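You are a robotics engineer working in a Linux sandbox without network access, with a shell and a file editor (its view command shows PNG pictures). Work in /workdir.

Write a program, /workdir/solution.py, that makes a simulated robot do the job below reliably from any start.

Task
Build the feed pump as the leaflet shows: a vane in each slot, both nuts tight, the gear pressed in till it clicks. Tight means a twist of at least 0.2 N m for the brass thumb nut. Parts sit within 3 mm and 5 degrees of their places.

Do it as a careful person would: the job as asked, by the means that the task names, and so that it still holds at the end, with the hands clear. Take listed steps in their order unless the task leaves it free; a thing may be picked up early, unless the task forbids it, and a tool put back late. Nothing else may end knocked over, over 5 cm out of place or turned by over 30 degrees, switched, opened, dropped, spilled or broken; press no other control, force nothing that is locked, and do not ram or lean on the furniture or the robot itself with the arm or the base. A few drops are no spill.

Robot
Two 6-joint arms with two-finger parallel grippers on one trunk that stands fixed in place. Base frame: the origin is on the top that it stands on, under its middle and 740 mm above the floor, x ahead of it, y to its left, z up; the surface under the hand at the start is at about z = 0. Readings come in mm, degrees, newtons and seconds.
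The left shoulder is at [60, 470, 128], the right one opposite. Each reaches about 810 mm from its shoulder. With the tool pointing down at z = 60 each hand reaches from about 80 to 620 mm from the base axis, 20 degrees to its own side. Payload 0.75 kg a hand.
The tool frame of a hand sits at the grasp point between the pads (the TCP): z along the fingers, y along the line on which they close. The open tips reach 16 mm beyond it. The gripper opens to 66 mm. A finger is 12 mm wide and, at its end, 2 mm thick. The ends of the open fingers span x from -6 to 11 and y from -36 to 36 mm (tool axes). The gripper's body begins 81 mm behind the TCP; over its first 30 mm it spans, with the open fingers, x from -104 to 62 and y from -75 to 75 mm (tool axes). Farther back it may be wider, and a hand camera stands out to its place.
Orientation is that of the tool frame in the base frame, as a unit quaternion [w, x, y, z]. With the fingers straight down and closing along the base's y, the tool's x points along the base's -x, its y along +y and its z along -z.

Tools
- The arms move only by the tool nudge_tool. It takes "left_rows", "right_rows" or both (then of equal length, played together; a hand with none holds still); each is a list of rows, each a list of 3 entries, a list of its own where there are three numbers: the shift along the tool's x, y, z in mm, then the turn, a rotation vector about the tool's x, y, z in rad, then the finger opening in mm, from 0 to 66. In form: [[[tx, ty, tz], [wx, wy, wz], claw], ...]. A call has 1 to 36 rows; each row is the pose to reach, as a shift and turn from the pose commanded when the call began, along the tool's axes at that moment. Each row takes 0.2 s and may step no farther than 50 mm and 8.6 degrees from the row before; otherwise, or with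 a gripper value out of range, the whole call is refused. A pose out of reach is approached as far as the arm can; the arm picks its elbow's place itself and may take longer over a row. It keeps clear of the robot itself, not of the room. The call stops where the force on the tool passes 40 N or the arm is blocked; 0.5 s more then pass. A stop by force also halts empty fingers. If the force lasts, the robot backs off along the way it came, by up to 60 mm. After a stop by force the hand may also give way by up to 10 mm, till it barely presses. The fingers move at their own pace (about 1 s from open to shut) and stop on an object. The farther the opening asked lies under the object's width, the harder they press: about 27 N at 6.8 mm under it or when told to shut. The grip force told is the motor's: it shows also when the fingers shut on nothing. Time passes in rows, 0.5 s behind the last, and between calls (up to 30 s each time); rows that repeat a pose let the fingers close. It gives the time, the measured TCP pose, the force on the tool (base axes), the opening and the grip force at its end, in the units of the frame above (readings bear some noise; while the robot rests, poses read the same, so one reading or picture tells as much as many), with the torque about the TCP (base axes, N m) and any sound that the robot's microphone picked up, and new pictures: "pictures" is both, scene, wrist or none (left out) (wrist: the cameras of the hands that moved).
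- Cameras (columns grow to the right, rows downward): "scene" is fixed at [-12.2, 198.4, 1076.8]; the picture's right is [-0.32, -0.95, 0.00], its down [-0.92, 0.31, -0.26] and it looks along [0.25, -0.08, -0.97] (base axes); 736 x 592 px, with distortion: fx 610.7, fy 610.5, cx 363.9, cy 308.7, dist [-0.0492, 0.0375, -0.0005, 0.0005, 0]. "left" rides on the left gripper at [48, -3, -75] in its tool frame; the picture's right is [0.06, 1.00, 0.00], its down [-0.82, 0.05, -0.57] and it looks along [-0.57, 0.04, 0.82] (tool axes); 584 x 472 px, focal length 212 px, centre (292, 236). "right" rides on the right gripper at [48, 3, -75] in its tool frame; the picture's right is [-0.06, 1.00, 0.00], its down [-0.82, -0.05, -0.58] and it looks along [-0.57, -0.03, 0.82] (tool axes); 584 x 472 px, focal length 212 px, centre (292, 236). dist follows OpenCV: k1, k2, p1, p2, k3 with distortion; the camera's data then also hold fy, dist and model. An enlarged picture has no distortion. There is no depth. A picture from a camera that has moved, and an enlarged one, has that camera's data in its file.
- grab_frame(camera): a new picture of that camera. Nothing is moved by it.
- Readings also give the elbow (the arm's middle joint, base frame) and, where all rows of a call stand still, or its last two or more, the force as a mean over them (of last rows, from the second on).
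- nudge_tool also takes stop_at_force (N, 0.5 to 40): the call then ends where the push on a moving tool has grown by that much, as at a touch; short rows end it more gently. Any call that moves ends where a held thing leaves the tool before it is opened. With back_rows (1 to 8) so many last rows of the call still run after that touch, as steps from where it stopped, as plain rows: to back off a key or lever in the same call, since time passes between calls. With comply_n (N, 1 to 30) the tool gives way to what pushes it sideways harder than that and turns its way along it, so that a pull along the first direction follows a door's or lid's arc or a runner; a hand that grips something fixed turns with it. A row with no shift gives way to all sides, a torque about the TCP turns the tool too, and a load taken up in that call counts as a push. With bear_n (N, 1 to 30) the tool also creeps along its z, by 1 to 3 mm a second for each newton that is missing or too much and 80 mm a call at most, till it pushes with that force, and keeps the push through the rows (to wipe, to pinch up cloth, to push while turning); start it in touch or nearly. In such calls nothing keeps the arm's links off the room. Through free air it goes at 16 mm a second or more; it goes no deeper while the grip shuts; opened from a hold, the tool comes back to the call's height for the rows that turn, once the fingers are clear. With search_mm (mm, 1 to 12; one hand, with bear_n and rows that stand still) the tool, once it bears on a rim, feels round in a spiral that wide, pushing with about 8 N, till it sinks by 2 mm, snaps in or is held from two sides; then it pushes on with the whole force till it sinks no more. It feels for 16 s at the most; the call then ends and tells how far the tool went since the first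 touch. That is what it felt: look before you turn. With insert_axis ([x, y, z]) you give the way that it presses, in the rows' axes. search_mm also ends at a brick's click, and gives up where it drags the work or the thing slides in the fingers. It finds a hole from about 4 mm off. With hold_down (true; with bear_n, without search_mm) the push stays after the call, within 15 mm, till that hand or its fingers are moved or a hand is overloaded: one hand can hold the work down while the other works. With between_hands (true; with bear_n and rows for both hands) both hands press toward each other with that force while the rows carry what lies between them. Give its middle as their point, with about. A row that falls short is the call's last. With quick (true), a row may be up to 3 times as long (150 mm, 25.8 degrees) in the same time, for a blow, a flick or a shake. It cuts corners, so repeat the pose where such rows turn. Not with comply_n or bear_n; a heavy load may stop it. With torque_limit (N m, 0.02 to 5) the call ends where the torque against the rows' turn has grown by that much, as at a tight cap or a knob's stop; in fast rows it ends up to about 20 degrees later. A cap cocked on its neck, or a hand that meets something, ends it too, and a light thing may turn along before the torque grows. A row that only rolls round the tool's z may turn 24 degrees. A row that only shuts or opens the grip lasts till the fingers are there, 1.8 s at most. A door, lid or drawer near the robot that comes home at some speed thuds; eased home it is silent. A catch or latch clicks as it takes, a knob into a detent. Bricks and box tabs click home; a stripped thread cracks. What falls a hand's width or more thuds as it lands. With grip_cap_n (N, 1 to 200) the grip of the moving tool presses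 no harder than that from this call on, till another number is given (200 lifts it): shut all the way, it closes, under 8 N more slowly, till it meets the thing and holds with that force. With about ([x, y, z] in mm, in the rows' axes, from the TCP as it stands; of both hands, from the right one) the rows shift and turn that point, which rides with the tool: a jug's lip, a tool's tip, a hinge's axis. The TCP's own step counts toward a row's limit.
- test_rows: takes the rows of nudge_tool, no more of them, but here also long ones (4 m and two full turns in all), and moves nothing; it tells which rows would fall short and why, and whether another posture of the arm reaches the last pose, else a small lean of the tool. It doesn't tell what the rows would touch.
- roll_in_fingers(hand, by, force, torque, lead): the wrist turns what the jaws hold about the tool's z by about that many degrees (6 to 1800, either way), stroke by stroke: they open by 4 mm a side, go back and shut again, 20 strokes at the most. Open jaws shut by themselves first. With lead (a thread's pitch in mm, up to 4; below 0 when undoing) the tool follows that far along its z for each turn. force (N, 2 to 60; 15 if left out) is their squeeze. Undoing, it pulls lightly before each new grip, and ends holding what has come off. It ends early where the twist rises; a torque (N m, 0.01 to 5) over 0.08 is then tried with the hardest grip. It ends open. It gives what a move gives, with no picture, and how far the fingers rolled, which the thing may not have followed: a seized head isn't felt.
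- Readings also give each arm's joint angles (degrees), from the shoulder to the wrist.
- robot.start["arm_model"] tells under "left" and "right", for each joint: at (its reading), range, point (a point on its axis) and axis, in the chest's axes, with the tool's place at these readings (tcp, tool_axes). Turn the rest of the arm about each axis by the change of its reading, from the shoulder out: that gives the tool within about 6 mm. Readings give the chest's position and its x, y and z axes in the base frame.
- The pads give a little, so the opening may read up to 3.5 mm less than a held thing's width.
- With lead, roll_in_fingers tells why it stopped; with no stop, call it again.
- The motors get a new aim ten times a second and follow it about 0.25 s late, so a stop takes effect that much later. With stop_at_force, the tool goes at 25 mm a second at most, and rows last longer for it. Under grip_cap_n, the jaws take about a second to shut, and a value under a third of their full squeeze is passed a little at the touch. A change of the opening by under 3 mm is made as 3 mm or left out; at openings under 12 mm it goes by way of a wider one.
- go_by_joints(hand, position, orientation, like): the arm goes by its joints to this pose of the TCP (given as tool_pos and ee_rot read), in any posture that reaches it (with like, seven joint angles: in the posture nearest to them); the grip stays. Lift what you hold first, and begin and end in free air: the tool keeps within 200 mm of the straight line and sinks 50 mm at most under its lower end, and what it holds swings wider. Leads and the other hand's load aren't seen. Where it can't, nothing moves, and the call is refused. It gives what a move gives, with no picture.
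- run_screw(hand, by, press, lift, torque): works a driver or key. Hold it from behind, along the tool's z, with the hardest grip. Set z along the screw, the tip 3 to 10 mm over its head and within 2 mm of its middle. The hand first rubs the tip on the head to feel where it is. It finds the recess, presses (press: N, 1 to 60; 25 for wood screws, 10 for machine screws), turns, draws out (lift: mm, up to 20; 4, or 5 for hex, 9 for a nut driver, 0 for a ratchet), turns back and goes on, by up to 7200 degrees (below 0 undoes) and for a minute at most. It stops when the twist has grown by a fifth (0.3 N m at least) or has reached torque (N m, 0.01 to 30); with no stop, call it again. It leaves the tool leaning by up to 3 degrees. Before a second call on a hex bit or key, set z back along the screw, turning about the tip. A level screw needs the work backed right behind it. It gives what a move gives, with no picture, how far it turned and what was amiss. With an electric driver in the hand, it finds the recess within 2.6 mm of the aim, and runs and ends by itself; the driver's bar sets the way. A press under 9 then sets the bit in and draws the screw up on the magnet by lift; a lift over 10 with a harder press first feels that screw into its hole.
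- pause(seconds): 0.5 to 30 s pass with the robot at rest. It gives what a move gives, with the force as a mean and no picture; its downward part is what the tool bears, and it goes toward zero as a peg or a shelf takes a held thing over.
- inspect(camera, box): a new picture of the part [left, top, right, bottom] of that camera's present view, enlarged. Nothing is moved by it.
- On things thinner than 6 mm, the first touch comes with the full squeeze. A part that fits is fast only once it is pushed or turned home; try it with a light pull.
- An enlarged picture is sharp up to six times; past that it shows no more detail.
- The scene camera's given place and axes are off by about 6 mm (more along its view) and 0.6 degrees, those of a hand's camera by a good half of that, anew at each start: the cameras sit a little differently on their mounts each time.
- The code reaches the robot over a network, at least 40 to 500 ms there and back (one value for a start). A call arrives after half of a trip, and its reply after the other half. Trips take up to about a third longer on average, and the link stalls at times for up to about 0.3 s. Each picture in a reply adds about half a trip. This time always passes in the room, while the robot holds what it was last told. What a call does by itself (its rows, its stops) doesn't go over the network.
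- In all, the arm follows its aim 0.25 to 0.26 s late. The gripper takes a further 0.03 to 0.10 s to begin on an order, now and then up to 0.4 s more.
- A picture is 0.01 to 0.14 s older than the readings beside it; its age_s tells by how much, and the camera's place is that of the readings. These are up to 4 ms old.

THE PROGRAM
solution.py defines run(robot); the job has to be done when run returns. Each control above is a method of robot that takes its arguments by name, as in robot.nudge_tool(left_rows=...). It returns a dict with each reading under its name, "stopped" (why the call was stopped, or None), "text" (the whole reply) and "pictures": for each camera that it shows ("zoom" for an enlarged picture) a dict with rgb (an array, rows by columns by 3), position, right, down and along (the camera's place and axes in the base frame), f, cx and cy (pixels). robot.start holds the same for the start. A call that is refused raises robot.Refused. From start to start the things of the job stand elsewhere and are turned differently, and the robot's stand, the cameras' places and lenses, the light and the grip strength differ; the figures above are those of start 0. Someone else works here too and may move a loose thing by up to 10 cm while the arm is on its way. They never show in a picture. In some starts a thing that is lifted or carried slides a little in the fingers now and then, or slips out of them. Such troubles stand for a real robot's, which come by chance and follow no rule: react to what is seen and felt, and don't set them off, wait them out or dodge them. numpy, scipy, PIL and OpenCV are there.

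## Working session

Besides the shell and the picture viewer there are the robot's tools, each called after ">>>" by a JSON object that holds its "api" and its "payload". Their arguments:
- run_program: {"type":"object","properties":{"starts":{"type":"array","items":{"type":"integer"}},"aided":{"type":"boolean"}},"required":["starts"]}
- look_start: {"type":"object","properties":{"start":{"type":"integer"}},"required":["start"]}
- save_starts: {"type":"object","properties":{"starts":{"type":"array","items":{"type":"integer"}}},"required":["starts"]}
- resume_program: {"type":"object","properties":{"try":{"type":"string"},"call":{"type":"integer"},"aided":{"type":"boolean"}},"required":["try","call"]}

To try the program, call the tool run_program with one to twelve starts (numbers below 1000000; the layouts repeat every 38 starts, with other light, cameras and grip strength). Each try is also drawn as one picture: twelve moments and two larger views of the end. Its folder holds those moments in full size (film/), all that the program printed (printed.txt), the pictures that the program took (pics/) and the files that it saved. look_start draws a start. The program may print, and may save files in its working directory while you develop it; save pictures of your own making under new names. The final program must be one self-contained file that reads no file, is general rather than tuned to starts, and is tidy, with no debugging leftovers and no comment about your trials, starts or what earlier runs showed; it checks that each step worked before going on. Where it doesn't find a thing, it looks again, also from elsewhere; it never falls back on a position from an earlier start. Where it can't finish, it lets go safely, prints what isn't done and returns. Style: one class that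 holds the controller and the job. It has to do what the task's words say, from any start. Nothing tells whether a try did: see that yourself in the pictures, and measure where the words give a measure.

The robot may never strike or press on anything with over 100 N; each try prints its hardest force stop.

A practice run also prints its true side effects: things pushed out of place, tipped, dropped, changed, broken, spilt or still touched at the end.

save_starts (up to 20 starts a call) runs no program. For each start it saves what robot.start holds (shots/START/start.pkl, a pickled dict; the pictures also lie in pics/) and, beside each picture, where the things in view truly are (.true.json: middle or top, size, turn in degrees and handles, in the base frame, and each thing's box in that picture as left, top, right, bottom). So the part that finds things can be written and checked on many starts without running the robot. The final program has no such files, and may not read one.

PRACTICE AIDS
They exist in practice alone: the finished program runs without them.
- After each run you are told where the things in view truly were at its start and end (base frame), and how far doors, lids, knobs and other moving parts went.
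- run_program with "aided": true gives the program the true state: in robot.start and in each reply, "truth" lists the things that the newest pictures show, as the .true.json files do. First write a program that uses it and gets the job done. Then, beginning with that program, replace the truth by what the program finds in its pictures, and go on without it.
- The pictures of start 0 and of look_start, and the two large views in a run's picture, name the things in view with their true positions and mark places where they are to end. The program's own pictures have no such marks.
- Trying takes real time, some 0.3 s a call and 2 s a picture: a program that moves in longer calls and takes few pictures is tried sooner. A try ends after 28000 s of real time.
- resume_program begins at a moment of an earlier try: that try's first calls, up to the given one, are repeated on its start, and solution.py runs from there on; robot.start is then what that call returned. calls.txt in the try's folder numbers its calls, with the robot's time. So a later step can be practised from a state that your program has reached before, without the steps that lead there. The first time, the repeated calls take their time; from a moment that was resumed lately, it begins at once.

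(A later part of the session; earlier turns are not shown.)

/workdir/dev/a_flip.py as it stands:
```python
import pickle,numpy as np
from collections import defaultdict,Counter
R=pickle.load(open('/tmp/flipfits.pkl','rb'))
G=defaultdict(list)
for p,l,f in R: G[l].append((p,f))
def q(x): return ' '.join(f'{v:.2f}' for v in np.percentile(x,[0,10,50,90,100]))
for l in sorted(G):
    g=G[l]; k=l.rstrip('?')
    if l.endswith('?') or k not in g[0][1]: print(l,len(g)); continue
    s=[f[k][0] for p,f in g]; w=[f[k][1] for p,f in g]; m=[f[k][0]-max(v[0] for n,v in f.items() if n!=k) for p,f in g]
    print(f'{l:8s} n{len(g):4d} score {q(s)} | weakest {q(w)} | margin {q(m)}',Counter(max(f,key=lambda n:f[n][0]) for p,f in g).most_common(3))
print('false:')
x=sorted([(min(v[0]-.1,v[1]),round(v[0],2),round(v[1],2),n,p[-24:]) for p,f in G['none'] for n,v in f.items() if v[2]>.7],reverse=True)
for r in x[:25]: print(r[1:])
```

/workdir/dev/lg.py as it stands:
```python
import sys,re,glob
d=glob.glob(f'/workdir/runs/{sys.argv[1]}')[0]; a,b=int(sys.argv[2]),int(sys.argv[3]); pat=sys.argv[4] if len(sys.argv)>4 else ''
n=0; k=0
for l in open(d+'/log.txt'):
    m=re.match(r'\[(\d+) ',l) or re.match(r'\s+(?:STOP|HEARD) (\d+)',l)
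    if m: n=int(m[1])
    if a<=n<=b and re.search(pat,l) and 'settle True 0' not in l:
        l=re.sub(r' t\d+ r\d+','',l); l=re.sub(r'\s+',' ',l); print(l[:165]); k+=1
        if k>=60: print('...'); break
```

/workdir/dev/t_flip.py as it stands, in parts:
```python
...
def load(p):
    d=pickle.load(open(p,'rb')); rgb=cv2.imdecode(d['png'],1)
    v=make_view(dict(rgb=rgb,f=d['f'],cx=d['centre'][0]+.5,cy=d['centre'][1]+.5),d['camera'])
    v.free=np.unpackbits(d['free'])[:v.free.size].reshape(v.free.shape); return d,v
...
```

```bash
cd /workdir; cat dev/slips.py; python dev/a_flip.py | tail -40
```

```text
import glob,pickle,re,sys,numpy as np
sys.path.insert(0,'/workdir')
np.set_printoptions(suppress=True,precision=0)
for d in sorted(glob.glob('runs/*/')):
    try: f=open(d+'plays.pkl','rb')
    except Exception: continue
    recs=[]
    while True:
        try: recs.append(pickle.load(f))
        except Exception: break
    for i,r in enumerate(recs):
        if r.get('stop') and 'held thing' in r['stop']:
            j=i
            while j>0 and recs[j-1]['held']==r['held'] and recs[j-1]['hand']==r['hand']: j-=1
            print(d,r['n'],r['held'],r['hand'],'calls since grasp',i-j,'dt',round(r['t1']-recs[j]['t0'],1) if 't1' in r else '', 'pos',r.get('pos'),'first',recs[j].get('pos'),r['stop'][:22],len(r['aims']))
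nut~1    n  75 score 0.42 0.58 0.67 0.75 0.78 | weakest 0.10 0.42 0.50 0.60 0.68 | margin -0.02 0.14 0.30 0.42 0.47 [('nut~1', 74), ('gear~1', 1)]
nut~1? 11
nut~2    n 373 score 0.18 0.61 0.71 0.76 0.80 | weakest 0.12 0.54 0.62 0.69 0.73 | margin -0.63 0.06 0.16 0.25 0.39 [('nut~2', 359), ('nut', 10), ('rotor~1', 2)]
nut~2? 16
rotor    n  17 score 0.65 0.68 0.78 0.82 0.84 | weakest 0.59 0.62 0.72 0.77 0.79 | margin 0.08 0.11 0.16 0.29 0.46 [('rotor', 17)]
rotor? 7
rotor@ 10
rotor@? 3
rotor~0  n  52 score 0.18 0.55 0.61 0.66 0.71 | weakest 0.13 0.48 0.55 0.61 0.67 | margin -0.34 0.20 0.29 0.36 0.42 [('rotor~0', 50), ('gear', 1), ('rotor', 1)]
rotor~0? 4
rotor~1  n  28 score 0.34 0.40 0.57 0.61 0.65 | weakest 0.16 0.28 0.52 0.56 0.62 | margin -0.23 0.02 0.20 0.29 0.34 [('rotor~1', 26), ('nut~1', 2)]
rotor~1? 11
rotor~2  n 134 score 0.13 0.54 0.62 0.73 0.77 | weakest 0.06 0.46 0.55 0.65 0.73 | margin -0.54 0.05 0.10 0.23 0.51 [('rotor~2', 127), ('nut~1', 4), ('nut', 1)]
rotor~2? 18
false:
(np.float64(0.54), np.float64(0.51), 'gear~1', '047_start207/id_0174.pkl')
(np.float64(0.54), np.float64(0.51), 'gear~1', '048_start218/id_0599.pkl')
(np.float64(0.5), np.float64(0.46), 'gear~1', '047_start211/id_0223.pkl')
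(np.float64(0.49), np.float64(0.47), 'nut~1', '047_start217/id_0435.pkl')
(np.float64(0.48), np.float64(0.47), 'nut~1', '048_start218/id_0599.pkl')
(np.float64(0.48), np.float64(0.47), 'nut~1', '047_start211/id_0223.pkl')
(np.float64(0.48), np.float64(0.43), 'rotor~1', '047_start208/id_0290.pkl')
(np.float64(0.47), np.float64(0.45), 'gear~1', '048_start218/id_0594.pkl')
(np.float64(0.45), np.float64(0.42), 'rotor~1', '047_start207/id_0174.pkl')
(np.float64(0.45), np.float64(0.42), 'gear~1', '047_start211/id_0479.pkl')
(np.float64(0.45), np.float64(0.41), 'nut~1', '047_start211/id_0091.pkl')
(np.float64(0.45), np.float64(0.42), 'gear~1', '047_start211/id_0477.pkl')
(np.float64(0.44), np.float64(0.42), 'rotor~1', '047_start211/id_0223.pkl')
(np.float64(0.44), np.float64(0.4), 'rotor~1', '047_start207/id_0177.pkl')
(np.float64(0.43), np.float64(0.41), 'gear~1', '048_start211/id_0293.pkl')
(np.float64(0.43), np.float64(0.38), 'rotor~1', '048_start218/id_0594.pkl')
(np.float64(0.43), np.float64(0.36), 'rotor~1', '047_start217/id_0435.pkl')
(np.float64(0.44), np.float64(0.32), 'nut~1', '047_start214/id_0382.pkl')
(np.float64(0.53), np.float64(0.32), 'nut~1', '048_start211/id_0610.pkl')
(np.float64(0.44), np.float64(0.32), 'nut~1', '048_start211/id_0530.pkl')
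(np.float64(0.5), np.float64(0.31), 'nut~1', '047_start213/id_0132.pkl')
(np.float64(0.65), np.float64(0.31), 'nut~1', '047_start211/id_0144.pkl')
(np.float64(0.41), np.float64(0.38), 'rotor~1', '047_start211/id_0477.pkl')
(np.float64(0.41), np.float64(0.36), 'gear~1', '047_start217/id_0788.pkl')
(np.float64(0.4), np.float64(0.32), 'nut~1', '048_start211/id_0299.pkl')
```

```bash
cd /workdir; for s in 152 179 158; do echo == $s; grep -E "DROP|TROUBLE|PLAN|ASKEW|STOP" runs/049_start$s/log.txt | cut -c1-230; done
```

```text
== 152
[70 t120 r116] PLAN plate left cost 0.6 pick 0.2 lean 0 open 66 from [389. 399.  12.] direct 0.1s
[110 t203 r174] PLAN liner left cost 0.5 pick 0.1 lean 0 open 66 from [201. 339.  -0.] direct 0.1s
[148 t269 r228] PLAN rotor right cost 2.7 pick 0.9 lean 10 open 57 from [ 443. -151.   -0.] ('spot', array([222.,  64.,   0.]), np.float64(1.0)) 1.8s
[160 t301 r248] DROP rotor [366. -47. 104.] [149. 160. 104.]
[162 t305 r251] TROUBLE RuntimeError('the rotor slipped out')
[282 t571 r529] ASKEW rotor True #176 ['rotor 0.71/0.66/1.00 [362. -48.  27.] 1', 'rotor 0.71/0.66/1.00 [363. -48.  27.] 1', 'rotor 0.71/0.66/1.00 [362. -48.  27.] 1'] 14s
[282 t571 r530] PLAN rotor@ left cost 4.4 pick 1.8 lean 20 open 57 from [362. -48.  27.] direct 1.0s
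[311 t632 r581] PLAN vane left cost 0.8 pick 0.0 lean 0 open 21 from [225. 149.  -0.] direct 0.7s
[339 t679 r627] PLAN vane left cost 1.1 pick 0.3 lean 0 open 21 from [230. 196.  -0.] direct 0.4s
[371 t735 r677] PLAN vane left cost 2.3 pick 1.2 lean 0 open 21 from [219. -54.  -0.] direct 0.5s
[398 t782 r719] PLAN vane left cost 5.8 pick 3.3 lean -20 open 21 from [89.  8. -0.] direct 0.4s
[424 t832 r776] PLAN cover left cost 0.8 pick 0.3 lean 0 open 66 from [135. 142.  -0.] direct 0.2s
[453 t884 r833] PLAN nut left cost 0.0 pick 0.0 lean 0 open 42 from [171.  -6.   0.] direct 3.3s
[463 t909 r850] DROP nut [360. 190. 120.] [-28.   2. 120.]
[465 t913 r853] TROUBLE RuntimeError('the nut slipped out')
[558 t1090 r1041] ASKEW nut True #311 ['nut~2 0.65/0.54/1.00 [346. 162.  88.] 179', 'nut~2 0.65/0.53/1.00 [345. 162.  89.] 179', 'nut~1 0.70/0.18/0.91 [377. 223.  66.] 94'] 9s
[558 t1090 r1042] PLAN nut left cost 4.3 pick 2.6 lean -20 open 42 from [443.  14.   0.] direct 1.2s
[651 t1308 r1417] PLAN nut@ right cost 36.3 pick 4.1 lean 49 open 42 from [346. 162.  88.] ('spot', array([193., -23.,  13.]), np.float64(-0.0)) 16.8s
[672 t1370 r1444] TROUBLE RuntimeError('the fingers did not get hold of the nut')
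[771 t1574 r1634] ASKEW nut True #401 ['nut~2 0.70/0.65/1.00 [345. 162.  88.] 180', 'nut~2 0.70/0.65/1.00 [344. 163.  97.] 179', 'nut 0.65/0.61/1.00 [363. 199.  72.] 2'] 9s
[771 t1574 r1651] PLAN nut@ left cost 37.1 pick 3.2 lean -38 open 42 from [345. 162.  88.] ('spot', array([177., 213.,  13.]), np.float64(-0.0)) 16.9s
[783 t1622 r1673] TROUBLE RuntimeError('the fingers did not get hold of the nut')
[879 t1810 r1868] ASKEW nut True #471 ['nut~2 0.71/0.68/1.00 [346. 162.  87.] 179', 'nut~2 0.71/0.68/1.00 [346. 162.  88.] 180', 'nut~0 0.75/0.68/1.00 [364. 198.  81.] 10'] 9s
[879 t1810 r1883] PLAN nut@ left cost 37.2 pick 3.4 lean -38 open 42 from [346. 162.  87.] ('spot', array([177., 213.,  13.]), np.float64(0.01)) 15.4s
[895 t1866 r1929] DROP nut [320. 165. 127.] [ 18. -12. 127.]
[897 t1870 r1932] TROUBLE RuntimeError('the nut slipped out')
[994 t2056 r2132] ASKEW nut True #544 ['nut~2 0.72/0.66/1.00 [319. 163.  98.] 179', 'nut~2 0.72/0.65/1.00 [319. 162.  92.] 179', 'nut~0 0.76/0.74/1.00 [365. 199.  79.] 17'] 9s
[994 t2056 r2147] PLAN nut@ right cost 36.3 pick 3.9 lean 46 open 42 from [319. 163.  98.] ('spot', array([193., -23.,  13.]), np.float64(0.01)) 15.0s
[998 t2090 r2170] TROUBLE RuntimeError('the nut is not where it was')
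[1089 t2276 r2325] ASKEW nut True #610 ['nut~2 0.72/0.68/1.00 [319. 161.  87.] 179', 'nut~2 0.72/0.67/1.00 [319. 161.  88.] 179', 'nut 0.65/0.61/1.00 [318. 160.  75.] 9'] 8s
[1089 t2276 r2340] PLAN nut@ right cost 36.4 pick 4.2 lean 49 open 42 from [319. 161.  87.] ('spot', array([193., -23.,  13.]), np.float64(0.01)) 14.6s
[1120 t2361 r2391] PLAN nut~1 left cost 9.9 pick 4.1 lean -38 open 42 from [190. -16.  12.] ('spot', array([234., 280.,   0.]), np.float64(1.0)) 2.9s
[1149 t2432 r2429] PLAN nut left cost 0.0 pick 0.0 lean 0 open 42 from [234. 280.   0.] direct 0.4s
== 179
[63 t102 r96] PLAN plate left cost 0.5 pick 0.5 lean 0 open 66 from [311. 263.  12.] direct 0.0s
[109 t196 r162] PLAN liner left cost 0.4 pick 0.4 lean 0 open 66 from [170. 215.  -0.] direct 0.2s
[128 t232 r194] DROP liner [111.  57. 110.] [  0.  57. 110.]
[130 t236 r196] TROUBLE RuntimeError('the liner slipped out')
[138 t246 r209] PLAN liner left cost 88.8 pick 87.1 lean -20 open 64 from [83. 32. -0.] direct 4.6s
[153 t279 r236] TROUBLE RuntimeError('the fingers did not get hold of the liner')
[159 t292 r252] PLAN liner left cost 97.1 pick 95.4 lean -20 open 64 from [83. 32. -0.] direct 5.7s
[171 t319 r270] TROUBLE RuntimeError('the fingers did not get hold of the liner')
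[177 t332 r285] PLAN liner left cost 111.2 pick 107.1 lean 35 open 64 from [82. 32. -0.] ('spot', array([ 54., 148.,   0.]), np.float64(1.0)) 4.5s
[188 t354 r303] TROUBLE RuntimeError('the fingers did not get hold of the liner')
[194 t363 r321] PLAN liner left cost 111.5 pick 109.8 lean -20 open 64 from [82. 33. -0.] direct 8.9s
[233 t435 r378] PLAN rotor right cost 1.0 pick 0.0 lean 0 open 57 from [ 122. -178.    0.] direct 0.5s
[257 t493 r414] DROP rotor [154. -35. 122.] [-75. -11. 122.]
[259 t497 r416] TROUBLE RuntimeError('the rotor slipped out')
[268 t506 r459] PLAN rotor~2 left cost 36.3 pick 4.3 lean 46 open 58 from [ 198. -142.   39.] ('spot', array([152., 227.,  21.]), np.float64(-0.0)) 31.0s
[303 t591 r523] PLAN rotor~1 left cost 9.6 pick 3.3 lean -38 open 58 from [150. 227.  21.] ('spot', array([ 54., 172.,   0.]), np.float64(1.0)) 3.4s
[340 t659 r592] PLAN rotor left cost 1.0 pick 0.1 lean 0 open 57 from [ 54. 167.  -0.] direct 0.6s
[376 t717 r642] PLAN vane right cost 1.0 pick 0.1 lean 0 open 21 from [ 184. -143.    0.] direct 1.3s
[380 t730 r652] TROUBLE RuntimeError('the vane is not where it was')
[385 t737 r658] PLAN vane right cost 1.0 pick 0.1 lean 0 open 21 from [292. -14.  -0.] direct 0.4s
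[419 t788 r707] PLAN vane right cost 1.4 pick 0.2 lean 0 open 21 from [423. -76.  -0.] direct 0.5s
[434 t817 r728] DROP vane [249.  17. 103.] [  3. -86. 103.]
[436 t820 r730] TROUBLE RuntimeError('the vane slipped out')
[443 t835 r741] PLAN vane right cost 5.3 pick 2.5 lean -20 open 21 from [ 85. -45.  -0.] direct 0.2s
[477 t895 r819] PLAN vane~1 left cost 13.3 pick 7.8 lean -41 open 28 from [ 182. -221.    2.] ('spot', array([ 54., 172.,   0.]), np.float64(1.0)) 25.9s
[505 t978 r879] PLAN vane left cost 1.4 pick 0.5 lean 0 open 21 from [ 52. 166.   0.] direct 0.2s
[534 t1024 r933] PLAN vane~1 left cost 47.8 pick 4.7 lean 0 open 28 from [254.  17.   2.] ('spot', array([315., 424.,   2.]), np.float64(0.0)) 19.8s
[569 t1099 r991] PLAN vane~1 left cost 9.0 pick 3.2 lean -38 open 28 from [298. 423.   2.] ('spot', array([ 54., 172.,   0.]), np.float64(1.0)) 1.0s
   STOP 582 nudge_tool stopped in row 8 (left hand): the held thing left the tool; the commanded pose is now the measured one
[582 t1123 r1007] TROUBLE RuntimeError('the vane slipped out')
[592 t1137 r1020] PLAN vane~1 left cost 9.1 pick 3.2 lean -38 open 28 from [466. 377.   2.] ('spot', array([ 54., 172.,   0.]), np.float64(1.0)) 1.6s
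[623 t1192 r1062] PLAN vane left cost 1.5 pick 0.5 lean 0 open 21 from [ 52. 163.   0.] direct 0.1s
[653 t1238 r1102] PLAN cover left cost 1.4 pick 0.1 lean 0 open 66 from [366.  78.   0.] direct 0.1s
[683 t1284 r1136] PLAN nut left cost 0.0 pick 0.0 lean 0 open 42 from [309. 168.   0.] direct 1.6s
[698 t1314 r1151] DROP nut [165.   8. 122.] [-30.  -8. 122.]
[700 t1318 r1153] TROUBLE RuntimeError('the nut slipped out')
[713 t1327 r1170] PLAN nut left cost 2.9 pick 2.1 lean -10 open 42 from [486.  90.   0.] direct 0.9s
[889 t1676 r1701] PLAN nut~2 left cost 39.7 pick 7.9 lean 49 open 42 from [261.  24.  15.] ('spot', array([167., 241.,  13.]), np.float64(0.0)) 15.7s
[893 t1706 r1713] TROUBLE RuntimeError('the nut is not where it was')
[903 t1715 r1742] PLAN nut~2 left cost 40.9 pick 6.7 lean -38 open 42 from [261.  24.  15.] ('spot', array([417., 117.,  13.]), np.float64(0.0)) 14.9s
[917 t1761 r1771] TROUBLE RuntimeError('the fingers did not get hold of the nut')
[928 t1772 r1812] PLAN nut~2 left cost 41.7 pick 9.9 lean 49 open 42 from [261.  24.  15.] ('spot', array([167., 241.,  13.]), np.float64(0.0)) 19.6s
[939 t1812 r1841] DROP nut [245.  45. 114.] [ 29. -75. 114.]
[941 t1815 r1844] TROUBLE RuntimeError('the nut slipped out')
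[948 t1822 r1860] PLAN nut~1 left cost 7.6 pick 3.2 lean -38 open 42 from [225. 109.  12.] ('spot', array([ 54., 172.,   0.]), np.float64(1.0)) 4.1s
[979 t1883 r1911] PLAN nut left cost 0.0 pick 0.0 lean 0 open 42 from [ 53. 167.   0.] direct 0.9s
[1143 t2197 r2399] PLAN gear left cost 0.0 pick 0.0 lean 0 open 51 from [282.  39.   0.] direct 0.7s
[1146 t2203 r2402] TROUBLE RuntimeError('the gear is not where it was')
[1153 t2210 r2414] PLAN gear~0 left cost 10.5 pick 5.4 lean -14 open 51 from [326.  48.   4.] ('spot', array([330.,  40.,   0.]), np.float64(1.0)) 3.6s
[1164 t2236 r2425] DROP gear [317.  47.  81.] [  54. -142.   81.]
[1166 t2240 r2426] TROUBLE RuntimeError('the gear slipped out')
[1173 t2247 r2445] PLAN gear~2 left cost 36.5 pick 4.5 lean 46 open 51 from [286. -47.  42.] ('spot', array([ 77., 186.,  17.]), np.float64(-0.0)) 10.1s
[1205 t2320 r2482] PLAN gear~1 left cost 8.4 pick 3.5 lean -41 open 51 from [ 79. 184.  17.] ('spot', array([330.,  40.,   0.]), np.float64(1.0)) 3.5s
[1234 t2378 r2515] PLAN gear left cost 0.0 pick 0.0 lean 0 open 51 from [330.  38.   0.] direct 0.9s
== 158
[67 t102 r109] PLAN plate left cost 1.0 pick 0.8 lean 0 open 66 from [458. 212.  12.] direct 0.1s
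[103 t176 r164] PLAN liner left cost 1.9 pick 1.7 lean 0 open 66 from [ 81. 106.   0.] direct 0.1s
[134 t226 r209] PLAN rotor right cost 1.0 pick 0.0 lean 0 open 57 from [ 267. -329.    0.] ('spot', array([198.,  16.,   0.]), np.float64(1.0)) 0.8s
[163 t284 r254] PLAN rotor left cost 1.0 pick 0.1 lean 0 open 57 from [198.  17.   0.] direct 0.2s
[174 t305 r267] DROP rotor [271.  74. 106.] [ 27.  35. 106.]
[176 t309 r269] TROUBLE RuntimeError('the rotor slipped out')
[185 t318 r289] PLAN rotor~0 left cost 6.3 pick 1.2 lean -14 open 58 from [272.  69.   6.] ('spot', array([102., 136.,   0.]), np.float64(1.0)) 6.8s
[216 t377 r332] PLAN rotor left cost 0.9 pick 0.0 lean 0 open 57 from [102. 132.   0.] direct 0.3s
[244 t419 r367] PLAN vane left cost 1.3 pick 0.4 lean 0 open 21 from [287.  21.   0.] direct 1.2s
[247 t425 r372] TROUBLE RuntimeError('the vane is not where it was')
[252 t434 r379] PLAN vane left cost 3.8 pick 2.9 lean 0 open 21 from [423.  49.   0.] direct 0.5s
[284 t481 r417] PLAN vane left cost 5.1 pick 4.2 lean 0 open 21 from [162. -82.   0.] direct 0.8s
[320 t534 r498] PLAN vane right cost 3.1 pick 1.2 lean -10 open 28 from [  46. -134.   -0.] ('spot', array([234.,  -8.,   0.]), np.float64(1.0)) 40.0s
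[350 t604 r541] PLAN vane left cost 0.9 pick 0.0 lean 0 open 21 from [235.  -7.  -0.] direct 0.2s
[376 t650 r609] PLAN vane~1 right cost 22.3 pick 15.0 lean -38 open 28 from [294.  -1.   2.] ('spot', array([126.,  40.,  19.]), np.float64(-1.0)) 18.7s
[384 t683 r630] TROUBLE RuntimeError('the fingers did not get hold of the vane')
[390 t695 r665] PLAN vane~1 left cost 43.2 pick 0.0 lean 0 open 28 from [295.  -2.   2.] ('spot', array([102., 163.,   2.]), np.float64(0.0)) 25.3s
[419 t763 r723] PLAN vane~1 left cost 8.7 pick 3.2 lean -38 open 28 from [102. 161.   2.] ('spot', array([102., 136.,  19.]), np.float64(-1.0)) 4.2s
[447 t815 r763] PLAN vane left cost 1.2 pick 0.4 lean 0 open 21 from [104. 131.   0.] direct 0.2s
[480 t865 r818] PLAN cover left cost 1.0 pick 0.1 lean 0 open 66 from [247. 242.  -0.] direct 0.3s
[516 t922 r873] PLAN nut left cost 0.6 pick 0.6 lean 0 open 42 from [328.  -4.   0.] direct 4.4s
[622 t1131 r1237] PLAN nut right cost 0.3 pick 0.3 lean 0 open 42 from [119. -61.   0.] ('spot', array([234.,  -8.,   0.]), np.float64(1.0)) 2.9s
[653 t1190 r1278] PLAN nut left cost 0.0 pick 0.0 lean 0 open 42 from [235.  -7.   0.] direct 0.7s
[758 t1404 r1535] PLAN gear left cost 1.9 pick 1.0 lean 10 open 51 from [473. 101.   0.] direct 0.8s
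[769 t1426 r1550] DROP gear [472. 102.  97.] [-173.    3.   97.]
[771 t1429 r1552] TROUBLE RuntimeError('the gear slipped out')
[776 t1436 r1570] PLAN gear~1 left cost 43.4 pick 0.0 lean 0 open 51 from [470. 106.  17.] ('spot', array([196., 231.,  17.]), np.float64(0.0)) 8.3s
[809 t1497 r1622] PLAN gear~1 left cost 8.9 pick 3.3 lean -38 open 51 from [197. 229.  17.] ('spot', array([294., 268.,   0.]), np.float64(1.0)) 3.1s
[838 t1556 r1653] PLAN gear left cost 0.0 pick 0.0 lean 0 open 51 from [295. 267.   0.] direct 0.4s
```

```bash
cd /workdir; python dev/slips.py | cut -c1-200
```

```text
runs/032_start48/ 242 vane right calls since grasp 1 dt 4.4 pos [383.4, -48.0, 138.0] first [402.5, -56.1, 45.6] stopped in row 7 (righ 16
runs/036_start104/ 73 plate left calls since grasp 7 dt 19.7 pos [362.8, 90.2, 83.8] first [373.3, 342.1, 45.3] stopped in row 4 (left 6
runs/036_start85/ 105 liner left calls since grasp 1 dt 4.0 pos [70.8, 274.5, 129.8] first [57.7, 274.3, 41.4] stopped in row 5 (left 30
runs/036_start85/ 427 nut left calls since grasp 1 dt 4.7 pos [360.3, 389.2, 141.3] first [389.0, 352.3, 41.1] stopped in row 7 (left 15
runs/042_start159/ 163 rotor right calls since grasp 1 dt 5.0 pos [174.4, -73.6, 159.5] first [160.7, -124.0, 65.8] stopped in row 6 (righ 17
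runs/042_start159/ 515 nut right calls since grasp 0 dt 2.3 pos [431.3, -260.2, 39.3] first [431.3, -260.2, 39.3] stopped in row 7 (righ 7
runs/043_start182/ 745 gear left calls since grasp 14 dt 29.5 pos [307.0, 57.1, 121.7] first [179.8, 173.5, 67.3] stopped in row 3 (left 8
runs/043_start183/ 484 nut right calls since grasp 1 dt 5.7 pos [185.5, 21.3, 61.0] first [147.3, -285.8, 41.0] stopped in row 15 (rig 19
runs/043_start196/ 150 rotor right calls since grasp 0 dt 2.5 pos [271.7, -320.9, 65.7] first [271.7, -320.9, 65.7] stopped in row 6 (righ 7
runs/043_start196/ 406 nut left calls since grasp 0 dt 2.4 pos [329.6, 2.2, 39.7] first [329.6, 2.2, 39.7] stopped in row 6 (left 7
runs/043_start199/ 121 liner left calls since grasp 1 dt 4.1 pos [98.3, 280.3, 131.3] first [58.3, 274.0, 42.4] stopped in row 7 (left 30
runs/047_start211/ 802 nut left calls since grasp 1 dt 7.1 pos [475.5, 619.3, 60.7] first [165.7, 169.3, 31.6] stopped in row 21 (lef 25
runs/047_start213/ 184 nut left calls since grasp 1 dt 6.8 pos [477.8, 331.3, 87.9] first [476.4, 334.6, 39.0] stopped in row 17 (lef 17
runs/047_start215/ 400 nut right calls since grasp 1 dt 5.0 pos [145.9, 33.5, 108.8] first [144.2, 32.1, 27.5] stopped in row 8 (righ 11
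runs/047_start215/ 419 rotor left calls since grasp 1 dt 5.6 pos [328.4, 546.2, 63.8] first [361.6, 483.8, 40.6] stopped in row 14 (lef 17
runs/047_start215/ 726 nut left calls since grasp 1 dt 4.8 pos [383.9, 503.4, 131.4] first [406.4, 477.8, 39.9] stopped in row 8 (left 17
runs/047_start215/ 747 gear left calls since grasp 1 dt 4.5 pos [346.6, 370.3, 115.0] first [331.7, 359.0, 41.9] stopped in row 6 (left 12
runs/047_start217/ 461 nut left calls since grasp 1 dt 4.0 pos [394.9, 427.2, 115.5] first [392.5, 432.3, 33.1] stopped in row 6 (left 23
runs/048_start207/ 116 rotor left calls since grasp 1 dt 5.3 pos [357.5, 457.8, 98.3] first [318.9, 570.7, 39.7] stopped in row 12 (lef 15
runs/048_start209/ 555 rotor left calls since grasp 1 dt 4.5 pos [152.5, 161.4, 120.3] first [110.6, 157.4, 37.6] stopped in row 8 (left 29
runs/048_start209/ 570 gear left calls since grasp 1 dt 5.6 pos [352.5, 179.1, 135.0] first [129.0, 25.9, 43.8] stopped in row 12 (lef 23
runs/048_start209/ 906 nut left calls since grasp 1 dt 8.9 pos [556.1, 408.3, 62.8] first [66.1, 162.0, 35.3] stopped in row 31 (lef 34
runs/048_start209/ 1078 nut left calls since grasp 1 dt 6.2 pos [358.8, 467.9, 111.9] first [303.3, 456.5, 35.7] stopped in row 17 (lef 40
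runs/048_start209/ 1195 nut left calls since grasp 0 dt 2.1 pos [578.3, 404.3, 38.2] first [578.3, 404.3, 38.2] stopped in row 7 (left 7
runs/048_start211/ 411 gear left calls since grasp 0 dt 2.0 pos [116.3, 58.4, 35.8] first [116.3, 58.4, 35.8] stopped in row 5 (left 8
runs/048_start211/ 482 gear left calls since grasp 1 dt 4.5 pos [109.8, 78.2, 113.3] first [98.4, 69.1, 33.5] stopped in row 6 (left 22
runs/049_start164/ 258 vane left calls since grasp 1 dt 4.3 pos [417.5, 49.8, 132.8] first [418.0, 48.9, 47.4] stopped in row 4 (left 4
runs/049_start164/ 668 nut left calls since grasp 0 dt 2.1 pos [301.6, -17.8, 105.1] first [301.6, -17.8, 105.1] stopped in row 7 (left 7
runs/049_start164/ 1041 nut left calls since grasp 1 dt 6.1 pos [380.7, 107.3, 124.1] first [297.6, -3.8, 91.1] stopped in row 8 (left 14
runs/049_start164/ 1156 nut left calls since grasp 0 dt 1.7 pos [321.4, 8.4, 106.8] first [321.4, 8.4, 106.8] stopped in row 5 (left 7
runs/049_start167/ 790 nut left calls since grasp 1 dt 5.6 pos [188.2, 151.8, 141.1] first [175.1, 71.5, 38.5] stopped in row 9 (left 14
runs/049_start179/ 581 vane left calls since grasp 1 dt 5.4 pos [301.4, 374.6, 106.7] first [311.0, 428.6, 33.2] stopped in row 8 (left 30
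```

```bash
cd /workdir; python dev/lg.py 049_start152 651 672 | cut -c1-220; python dev/lg.py 049_start152 771 783 | cut -c1-220;  python dev/lg.py 049_start152 994 998 | cut -c1-220; echo; python dev/lg.py 049_start179 889 917 "sight|lower|settle|closed|TROUBLE|PLAN" | cut -c1-220; echo; python dev/lg.py 049_start158 376 390 "sight|lower|settle|closed|TROUBLE|PLAN"| cut -c1-220
```

```text
[651] sight l nut True #330 score 0.80 seen 1.00 inn [-0.28 -0.01 0.21 0.19 -0.17 0. ] at [-37.2 -0. 67. 0. ] 
[651] seated nut True 
[651] CHECKPOINT 13 
[651] STEP fit_part nut 
[651] PLAN nut@ right cost 36.3 pick 4.1 lean 49 open 42 from [346. 162. 88.] ('spot', array([193., -23., 13.]), np.float64(-0.0)) 16.8s 
[654] sight r nut@ True #331 score 0.71 seen 0.90 inn [0. 0. 0. 0. 0. 0.] at [346.7 159.4 65.2 0. ] 
[656] sight r nut@ True #332 score 0.78 seen 0.81 inn [0. 0. 0. 0. 0. 0.] at [346.9 159.2 64.8 -0. ] 
[671] settle False 15 [-2.27 1.58 -0.13] -> [-102.36 76.99 -30.36 -2.04 21.88 30.52] 
[672] TROUBLE RuntimeError('the fingers did not get hold of the nut') 
[672] CHECKPOINT 14 
[771] ASKEW nut True #401 ['nut~2 0.70/0.65/1.00 [345. 162. 88.] 180', 'nut~2 0.70/0.65/1.00 [344. 163. 97.] 179', 'nut 0.65/0.61/1.00 [363. 199. 72.] 2'] 9s 
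[771] PLAN nut@ left cost 37.1 pick 3.2 lean -38 open 42 from [345. 162. 88.] ('spot', array([177., 213., 13.]), np.float64(-0.0)) 16.9s 
[773] sight l nut@ True #402 score 0.66 seen 1.00 inn [0. 0. 0. 0. 0. 0.] at [345.9 160.7 72.3 -0. ] 
[775] sight l nut@ True #403 score 0.64 seen 1.00 inn [0. 0. 0. 0. 0. 0.] at [345.9 161.1 67.5 0. ] 
[778] settle True 3 [ 0.55 1.18 -3.46] -> [-0.26 -0.16 2.45 -0.15 -0.15 0.05] 
[782] lower False 4 19.2 -> [-0.6 0.8 -3.4] [1.7, -4.6, 15.1] 
[783] TROUBLE RuntimeError('the fingers did not get hold of the nut') 
[783] CHECKPOINT 15 
[994] ASKEW nut True #544 ['nut~2 0.72/0.66/1.00 [319. 163. 98.] 179', 'nut~2 0.72/0.65/1.00 [319. 162. 92.] 179', 'nut~0 0.76/0.74/1.00 [365. 199. 79.] 17'] 9s 
[994] PLAN nut@ right cost 36.3 pick 3.9 lean 46 open 42 from [319. 163. 98.] ('spot', array([193., -23., 13.]), np.float64(0.01)) 15.0s 
[997] sight r nut@ False #545 score 0.33 seen 0.69 inn None at [318.9 163. 82.9 0. ] 
[998] sight r nut@ False #546 score 0.32 seen 0.69 inn None at [318.9 163. 82.9 0. ] 
[998] TROUBLE RuntimeError('the nut is not where it was') 
[998] CHECKPOINT 17 
[998] STEP fit_part nut 

[889] PLAN nut~2 left cost 39.7 pick 7.9 lean 49 open 42 from [261. 24. 15.] ('spot', array([167., 241., 13.]), np.float64(0.0)) 15.7s 
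[892] sight l nut~2 False #271 score 0.00 seen 0.00 inn None at [261.5 24. 0. 6.3] 
[893] sight l nut~2 False #272 score 0.10 seen 0.38 inn None at [261.5 24. 0. 6.3] 
[893] TROUBLE RuntimeError('the nut is not where it was') 
[897] sight l block True #273 score 0.79 seen 0.68 inn [ 1.26 -0.27 -0.42 -0.06 -0.44 -0.09] at [165.4 39.8 0. 72.2] 
[903] PLAN nut~2 left cost 40.9 pick 6.7 lean -38 open 42 from [261. 24. 15.] ('spot', array([417., 117., 13.]), np.float64(0.0)) 14.9s 
[905] sight l nut~2 True #281 score 0.61 seen 0.69 inn [ 1.06 0.07 3. -0.11 -0.88 0. ] at [262. 23.7 0. -3.5] 
[907] sight l nut~2 True #282 score 0.77 seen 0.56 inn [ 0.65 0.19 2.56 0.38 -0.88 -0. ] at [262.3 23.8 0.1 -5.6] 
[911] settle True 4 [0.33 0.49 0.44] -> [-0. 0.03 -0.8 0.35 0.09 -0.27] 
[916] lower False 5 22.3 -> [ 1.3 7.1 -8.5] [0.5, -2.7, 10.9] 
[917] TROUBLE RuntimeError('the fingers did not get hold of the nut') 

[376] PLAN vane~1 right cost 22.3 pick 15.0 lean -38 open 28 from [294. -1. 2.] ('spot', array([126., 40., 19.]), np.float64(-1.0)) 18.7s 
[379] sight r vane~1 True #160 score 0.93 seen 1.00 inn [-0.11 -0.74 -2.15 2.13 0.79 0.61] at [291. 7.4 -0. 108.3] 
[381] sight r vane~1 True #161 score 0.89 seen 1.00 inn [-0.04 -0.17 0.03 2.51 2.37 0.12] at [290.9 7.1 -0. 108.4] 
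[383] lower False 2 13.0 -> [-2.1 -4. -7.5] [-1.2, -1.9, 11.5] 
[384] TROUBLE RuntimeError('the fingers did not get hold of the vane') 
[389] sight r block True #162 score 0.76 seen 0.65 inn [ 0.12 1.91 1.15 1.11 -0.74 -0.22] at [298. 108.3 -0.1 179.4] 
[390] PLAN vane~1 left cost 43.2 pick 0.0 lean 0 open 28 from [295. -2. 2.] ('spot', array([102., 163., 2.]), np.float64(0.0)) 25.3s 
```

```bash
cd /workdir; python - <<'EOF'
import pickle,numpy as np
np.set_printoptions(suppress=True,precision=1,linewidth=200)
f=open('runs/049_start152/plays.pkl','rb')
while True:
    try: r=pickle.load(f)
    except Exception: break
    if 651<=r['n']<=674: print(r['n'],r['hand'],'q0',np.degrees(r['q0']),'goal',None if r['goal'] is None else np.degrees(r['goal']),'q1',np.degrees(r['q1']),len(r['aims']),r['pos'],r['f'],r['stop'])
EOF
sed -n '655,675p' runs/049_start152/calls.txt | cut -c1-200
```

```text
651 left q0 [ 42.1  12.   95.4   1.   71.9 103. ] goal [-34.5 -23.3 101.4   0.9 101.1   1.4] q1 [-34.5 -23.5 101.6   0.8 100.7   1.6] 20 [253.7, 599.4, 288.9] [2.4, 1.7, 2.2] None
652 right q0 [  5.5 -22.7 100.6  -1.4 103.7   2.8] goal [ 67.4  40.6  53.8 -10.4  39.   14.1] q1 [ 67.3  40.5  53.9 -10.6  39.4  14.3] 24 [345.8, 151.4, 158.7] [0.2, 1.0, 0.7] None
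654 right q0 [ 67.3  40.5  53.9 -10.6  39.4  14.3] goal [ 73.7  49.   49.4 -41.2  48.5  60. ] q1 [ 73.6  48.8  49.9 -41.1  48.1  60. ] 9 [344.6, 151.1, 104.5] [-1.6, -1.8, -0.9] None
656 right q0 [ 73.6  48.8  49.9 -41.1  48.1  60. ] goal [ 60.3  17.4 109.4 -15.5 -20.    6.7] q1 [ 60.2  17.1 109.1 -16.1 -20.    6.9] 14 [330.6, 40.4, 162.7] [1.4, 1.0, -0.2] None
657 right q0 [ 60.2  17.1 109.1 -16.1 -20.    6.9] goal [  53.7   34.5   74.2 -130.7   16.7  107.5] q1 [ 56.6  26.6  90.1 -56.2  -0.1  39.4] 14 [409.4, 59.2, 145.3] [-1.2, -3.3, 1.5] None
659 right q0 [ 56.6  26.6  90.  -56.5   0.1  39.7] goal [   56.8    37.2    68.  -3046.8    -5.7  3025.8] q1 [ 56.7  30.8  81.9 -58.8  -0.1  40.5] 27 [425.8, 86.4, 162.6] [-0.8, -3.0, 2.2] None
661 right q0 [ 56.7  30.8  81.8 -58.9  -0.1  40.5] goal [   56.7    37.     67.6 -2978.6    -7.4  2958.5] q1 [ 56.6  32.4  78.2 -65.7   1.1  47.1] 34 [436.5, 94.2, 172.1] [-0.1, -3.2, 2.4] None
664 right q0 [ 56.6  32.4  78.1 -65.3   1.1  46.9] goal [   55.2    36.4    67.4  7001.3   -13.  -7021.5] q1 [  57.1   33.9   75.6  155.   -14.3 -174.7] 113 [439.8, 78.7, 136.7] [1.5, 1.9, 0.8] None
670 right q0 [  57.1   33.9   75.6  155.9  -14.5 -175.6] goal [  56.7   37.6   65.4  311.5  -18.5 -329.8] q1 [  57.1   34.2   75.6  155.8  -14.5 -175.2] 15 [439.8, 78.5, 133.1] [-1.2, -2.0, 0.6] None
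671 right q0 [  57.1   34.2   75.6  155.8  -14.5 -175.2] goal None q1 [  57.1   34.2   75.5  155.8  -14.5 -175.2] 1 [439.8, 78.6, 133.0] [-0.5, -2.6, 1.4] None
672 right q0 [  57.1   34.2   75.5  155.8  -14.5 -175.2] goal None q1 [  57.1   34.3   75.5  155.7  -14.5 -175. ] 1 [439.8, 78.8, 133.0] [-1.9, -2.5, 0.8] None
674 right q0 [  57.1   34.3   75.5  155.8  -14.6 -175.2] goal [  5.5 -22.4 100.6  -1.4 103.8   2.6] q1 [  5.3 -22.  100.   -1.4 103.5   2.6] 26 [290.5, -453.5, 290.9] [-0.2, 0.6, 0.3] None
655 1336.8 s nudge_tool
656 1337.2 s inspect
657 1341.3 s nudge_tool
658 1343.6 s nudge_tool
659 1344.7 s go_by_joints
660 1347.6 s nudge_tool
661 1348.8 s go_by_joints
662 1351.5 s nudge_tool
663 1352.6 s nudge_tool
664 1354.4 s go_by_joints
665 1359.1 s nudge_tool
666 1361.3 s nudge_tool
667 1364.4 s nudge_tool
668 1365.5 s nudge_tool
669 1366.8 s nudge_tool
670 1367.9 s go_by_joints
671 1369.2 s nudge_tool
672 1370.3 s nudge_tool
673 1371.9 s nudge_tool
674 1373.0 s go_by_joints
675 1381.1 s nudge_tool
```

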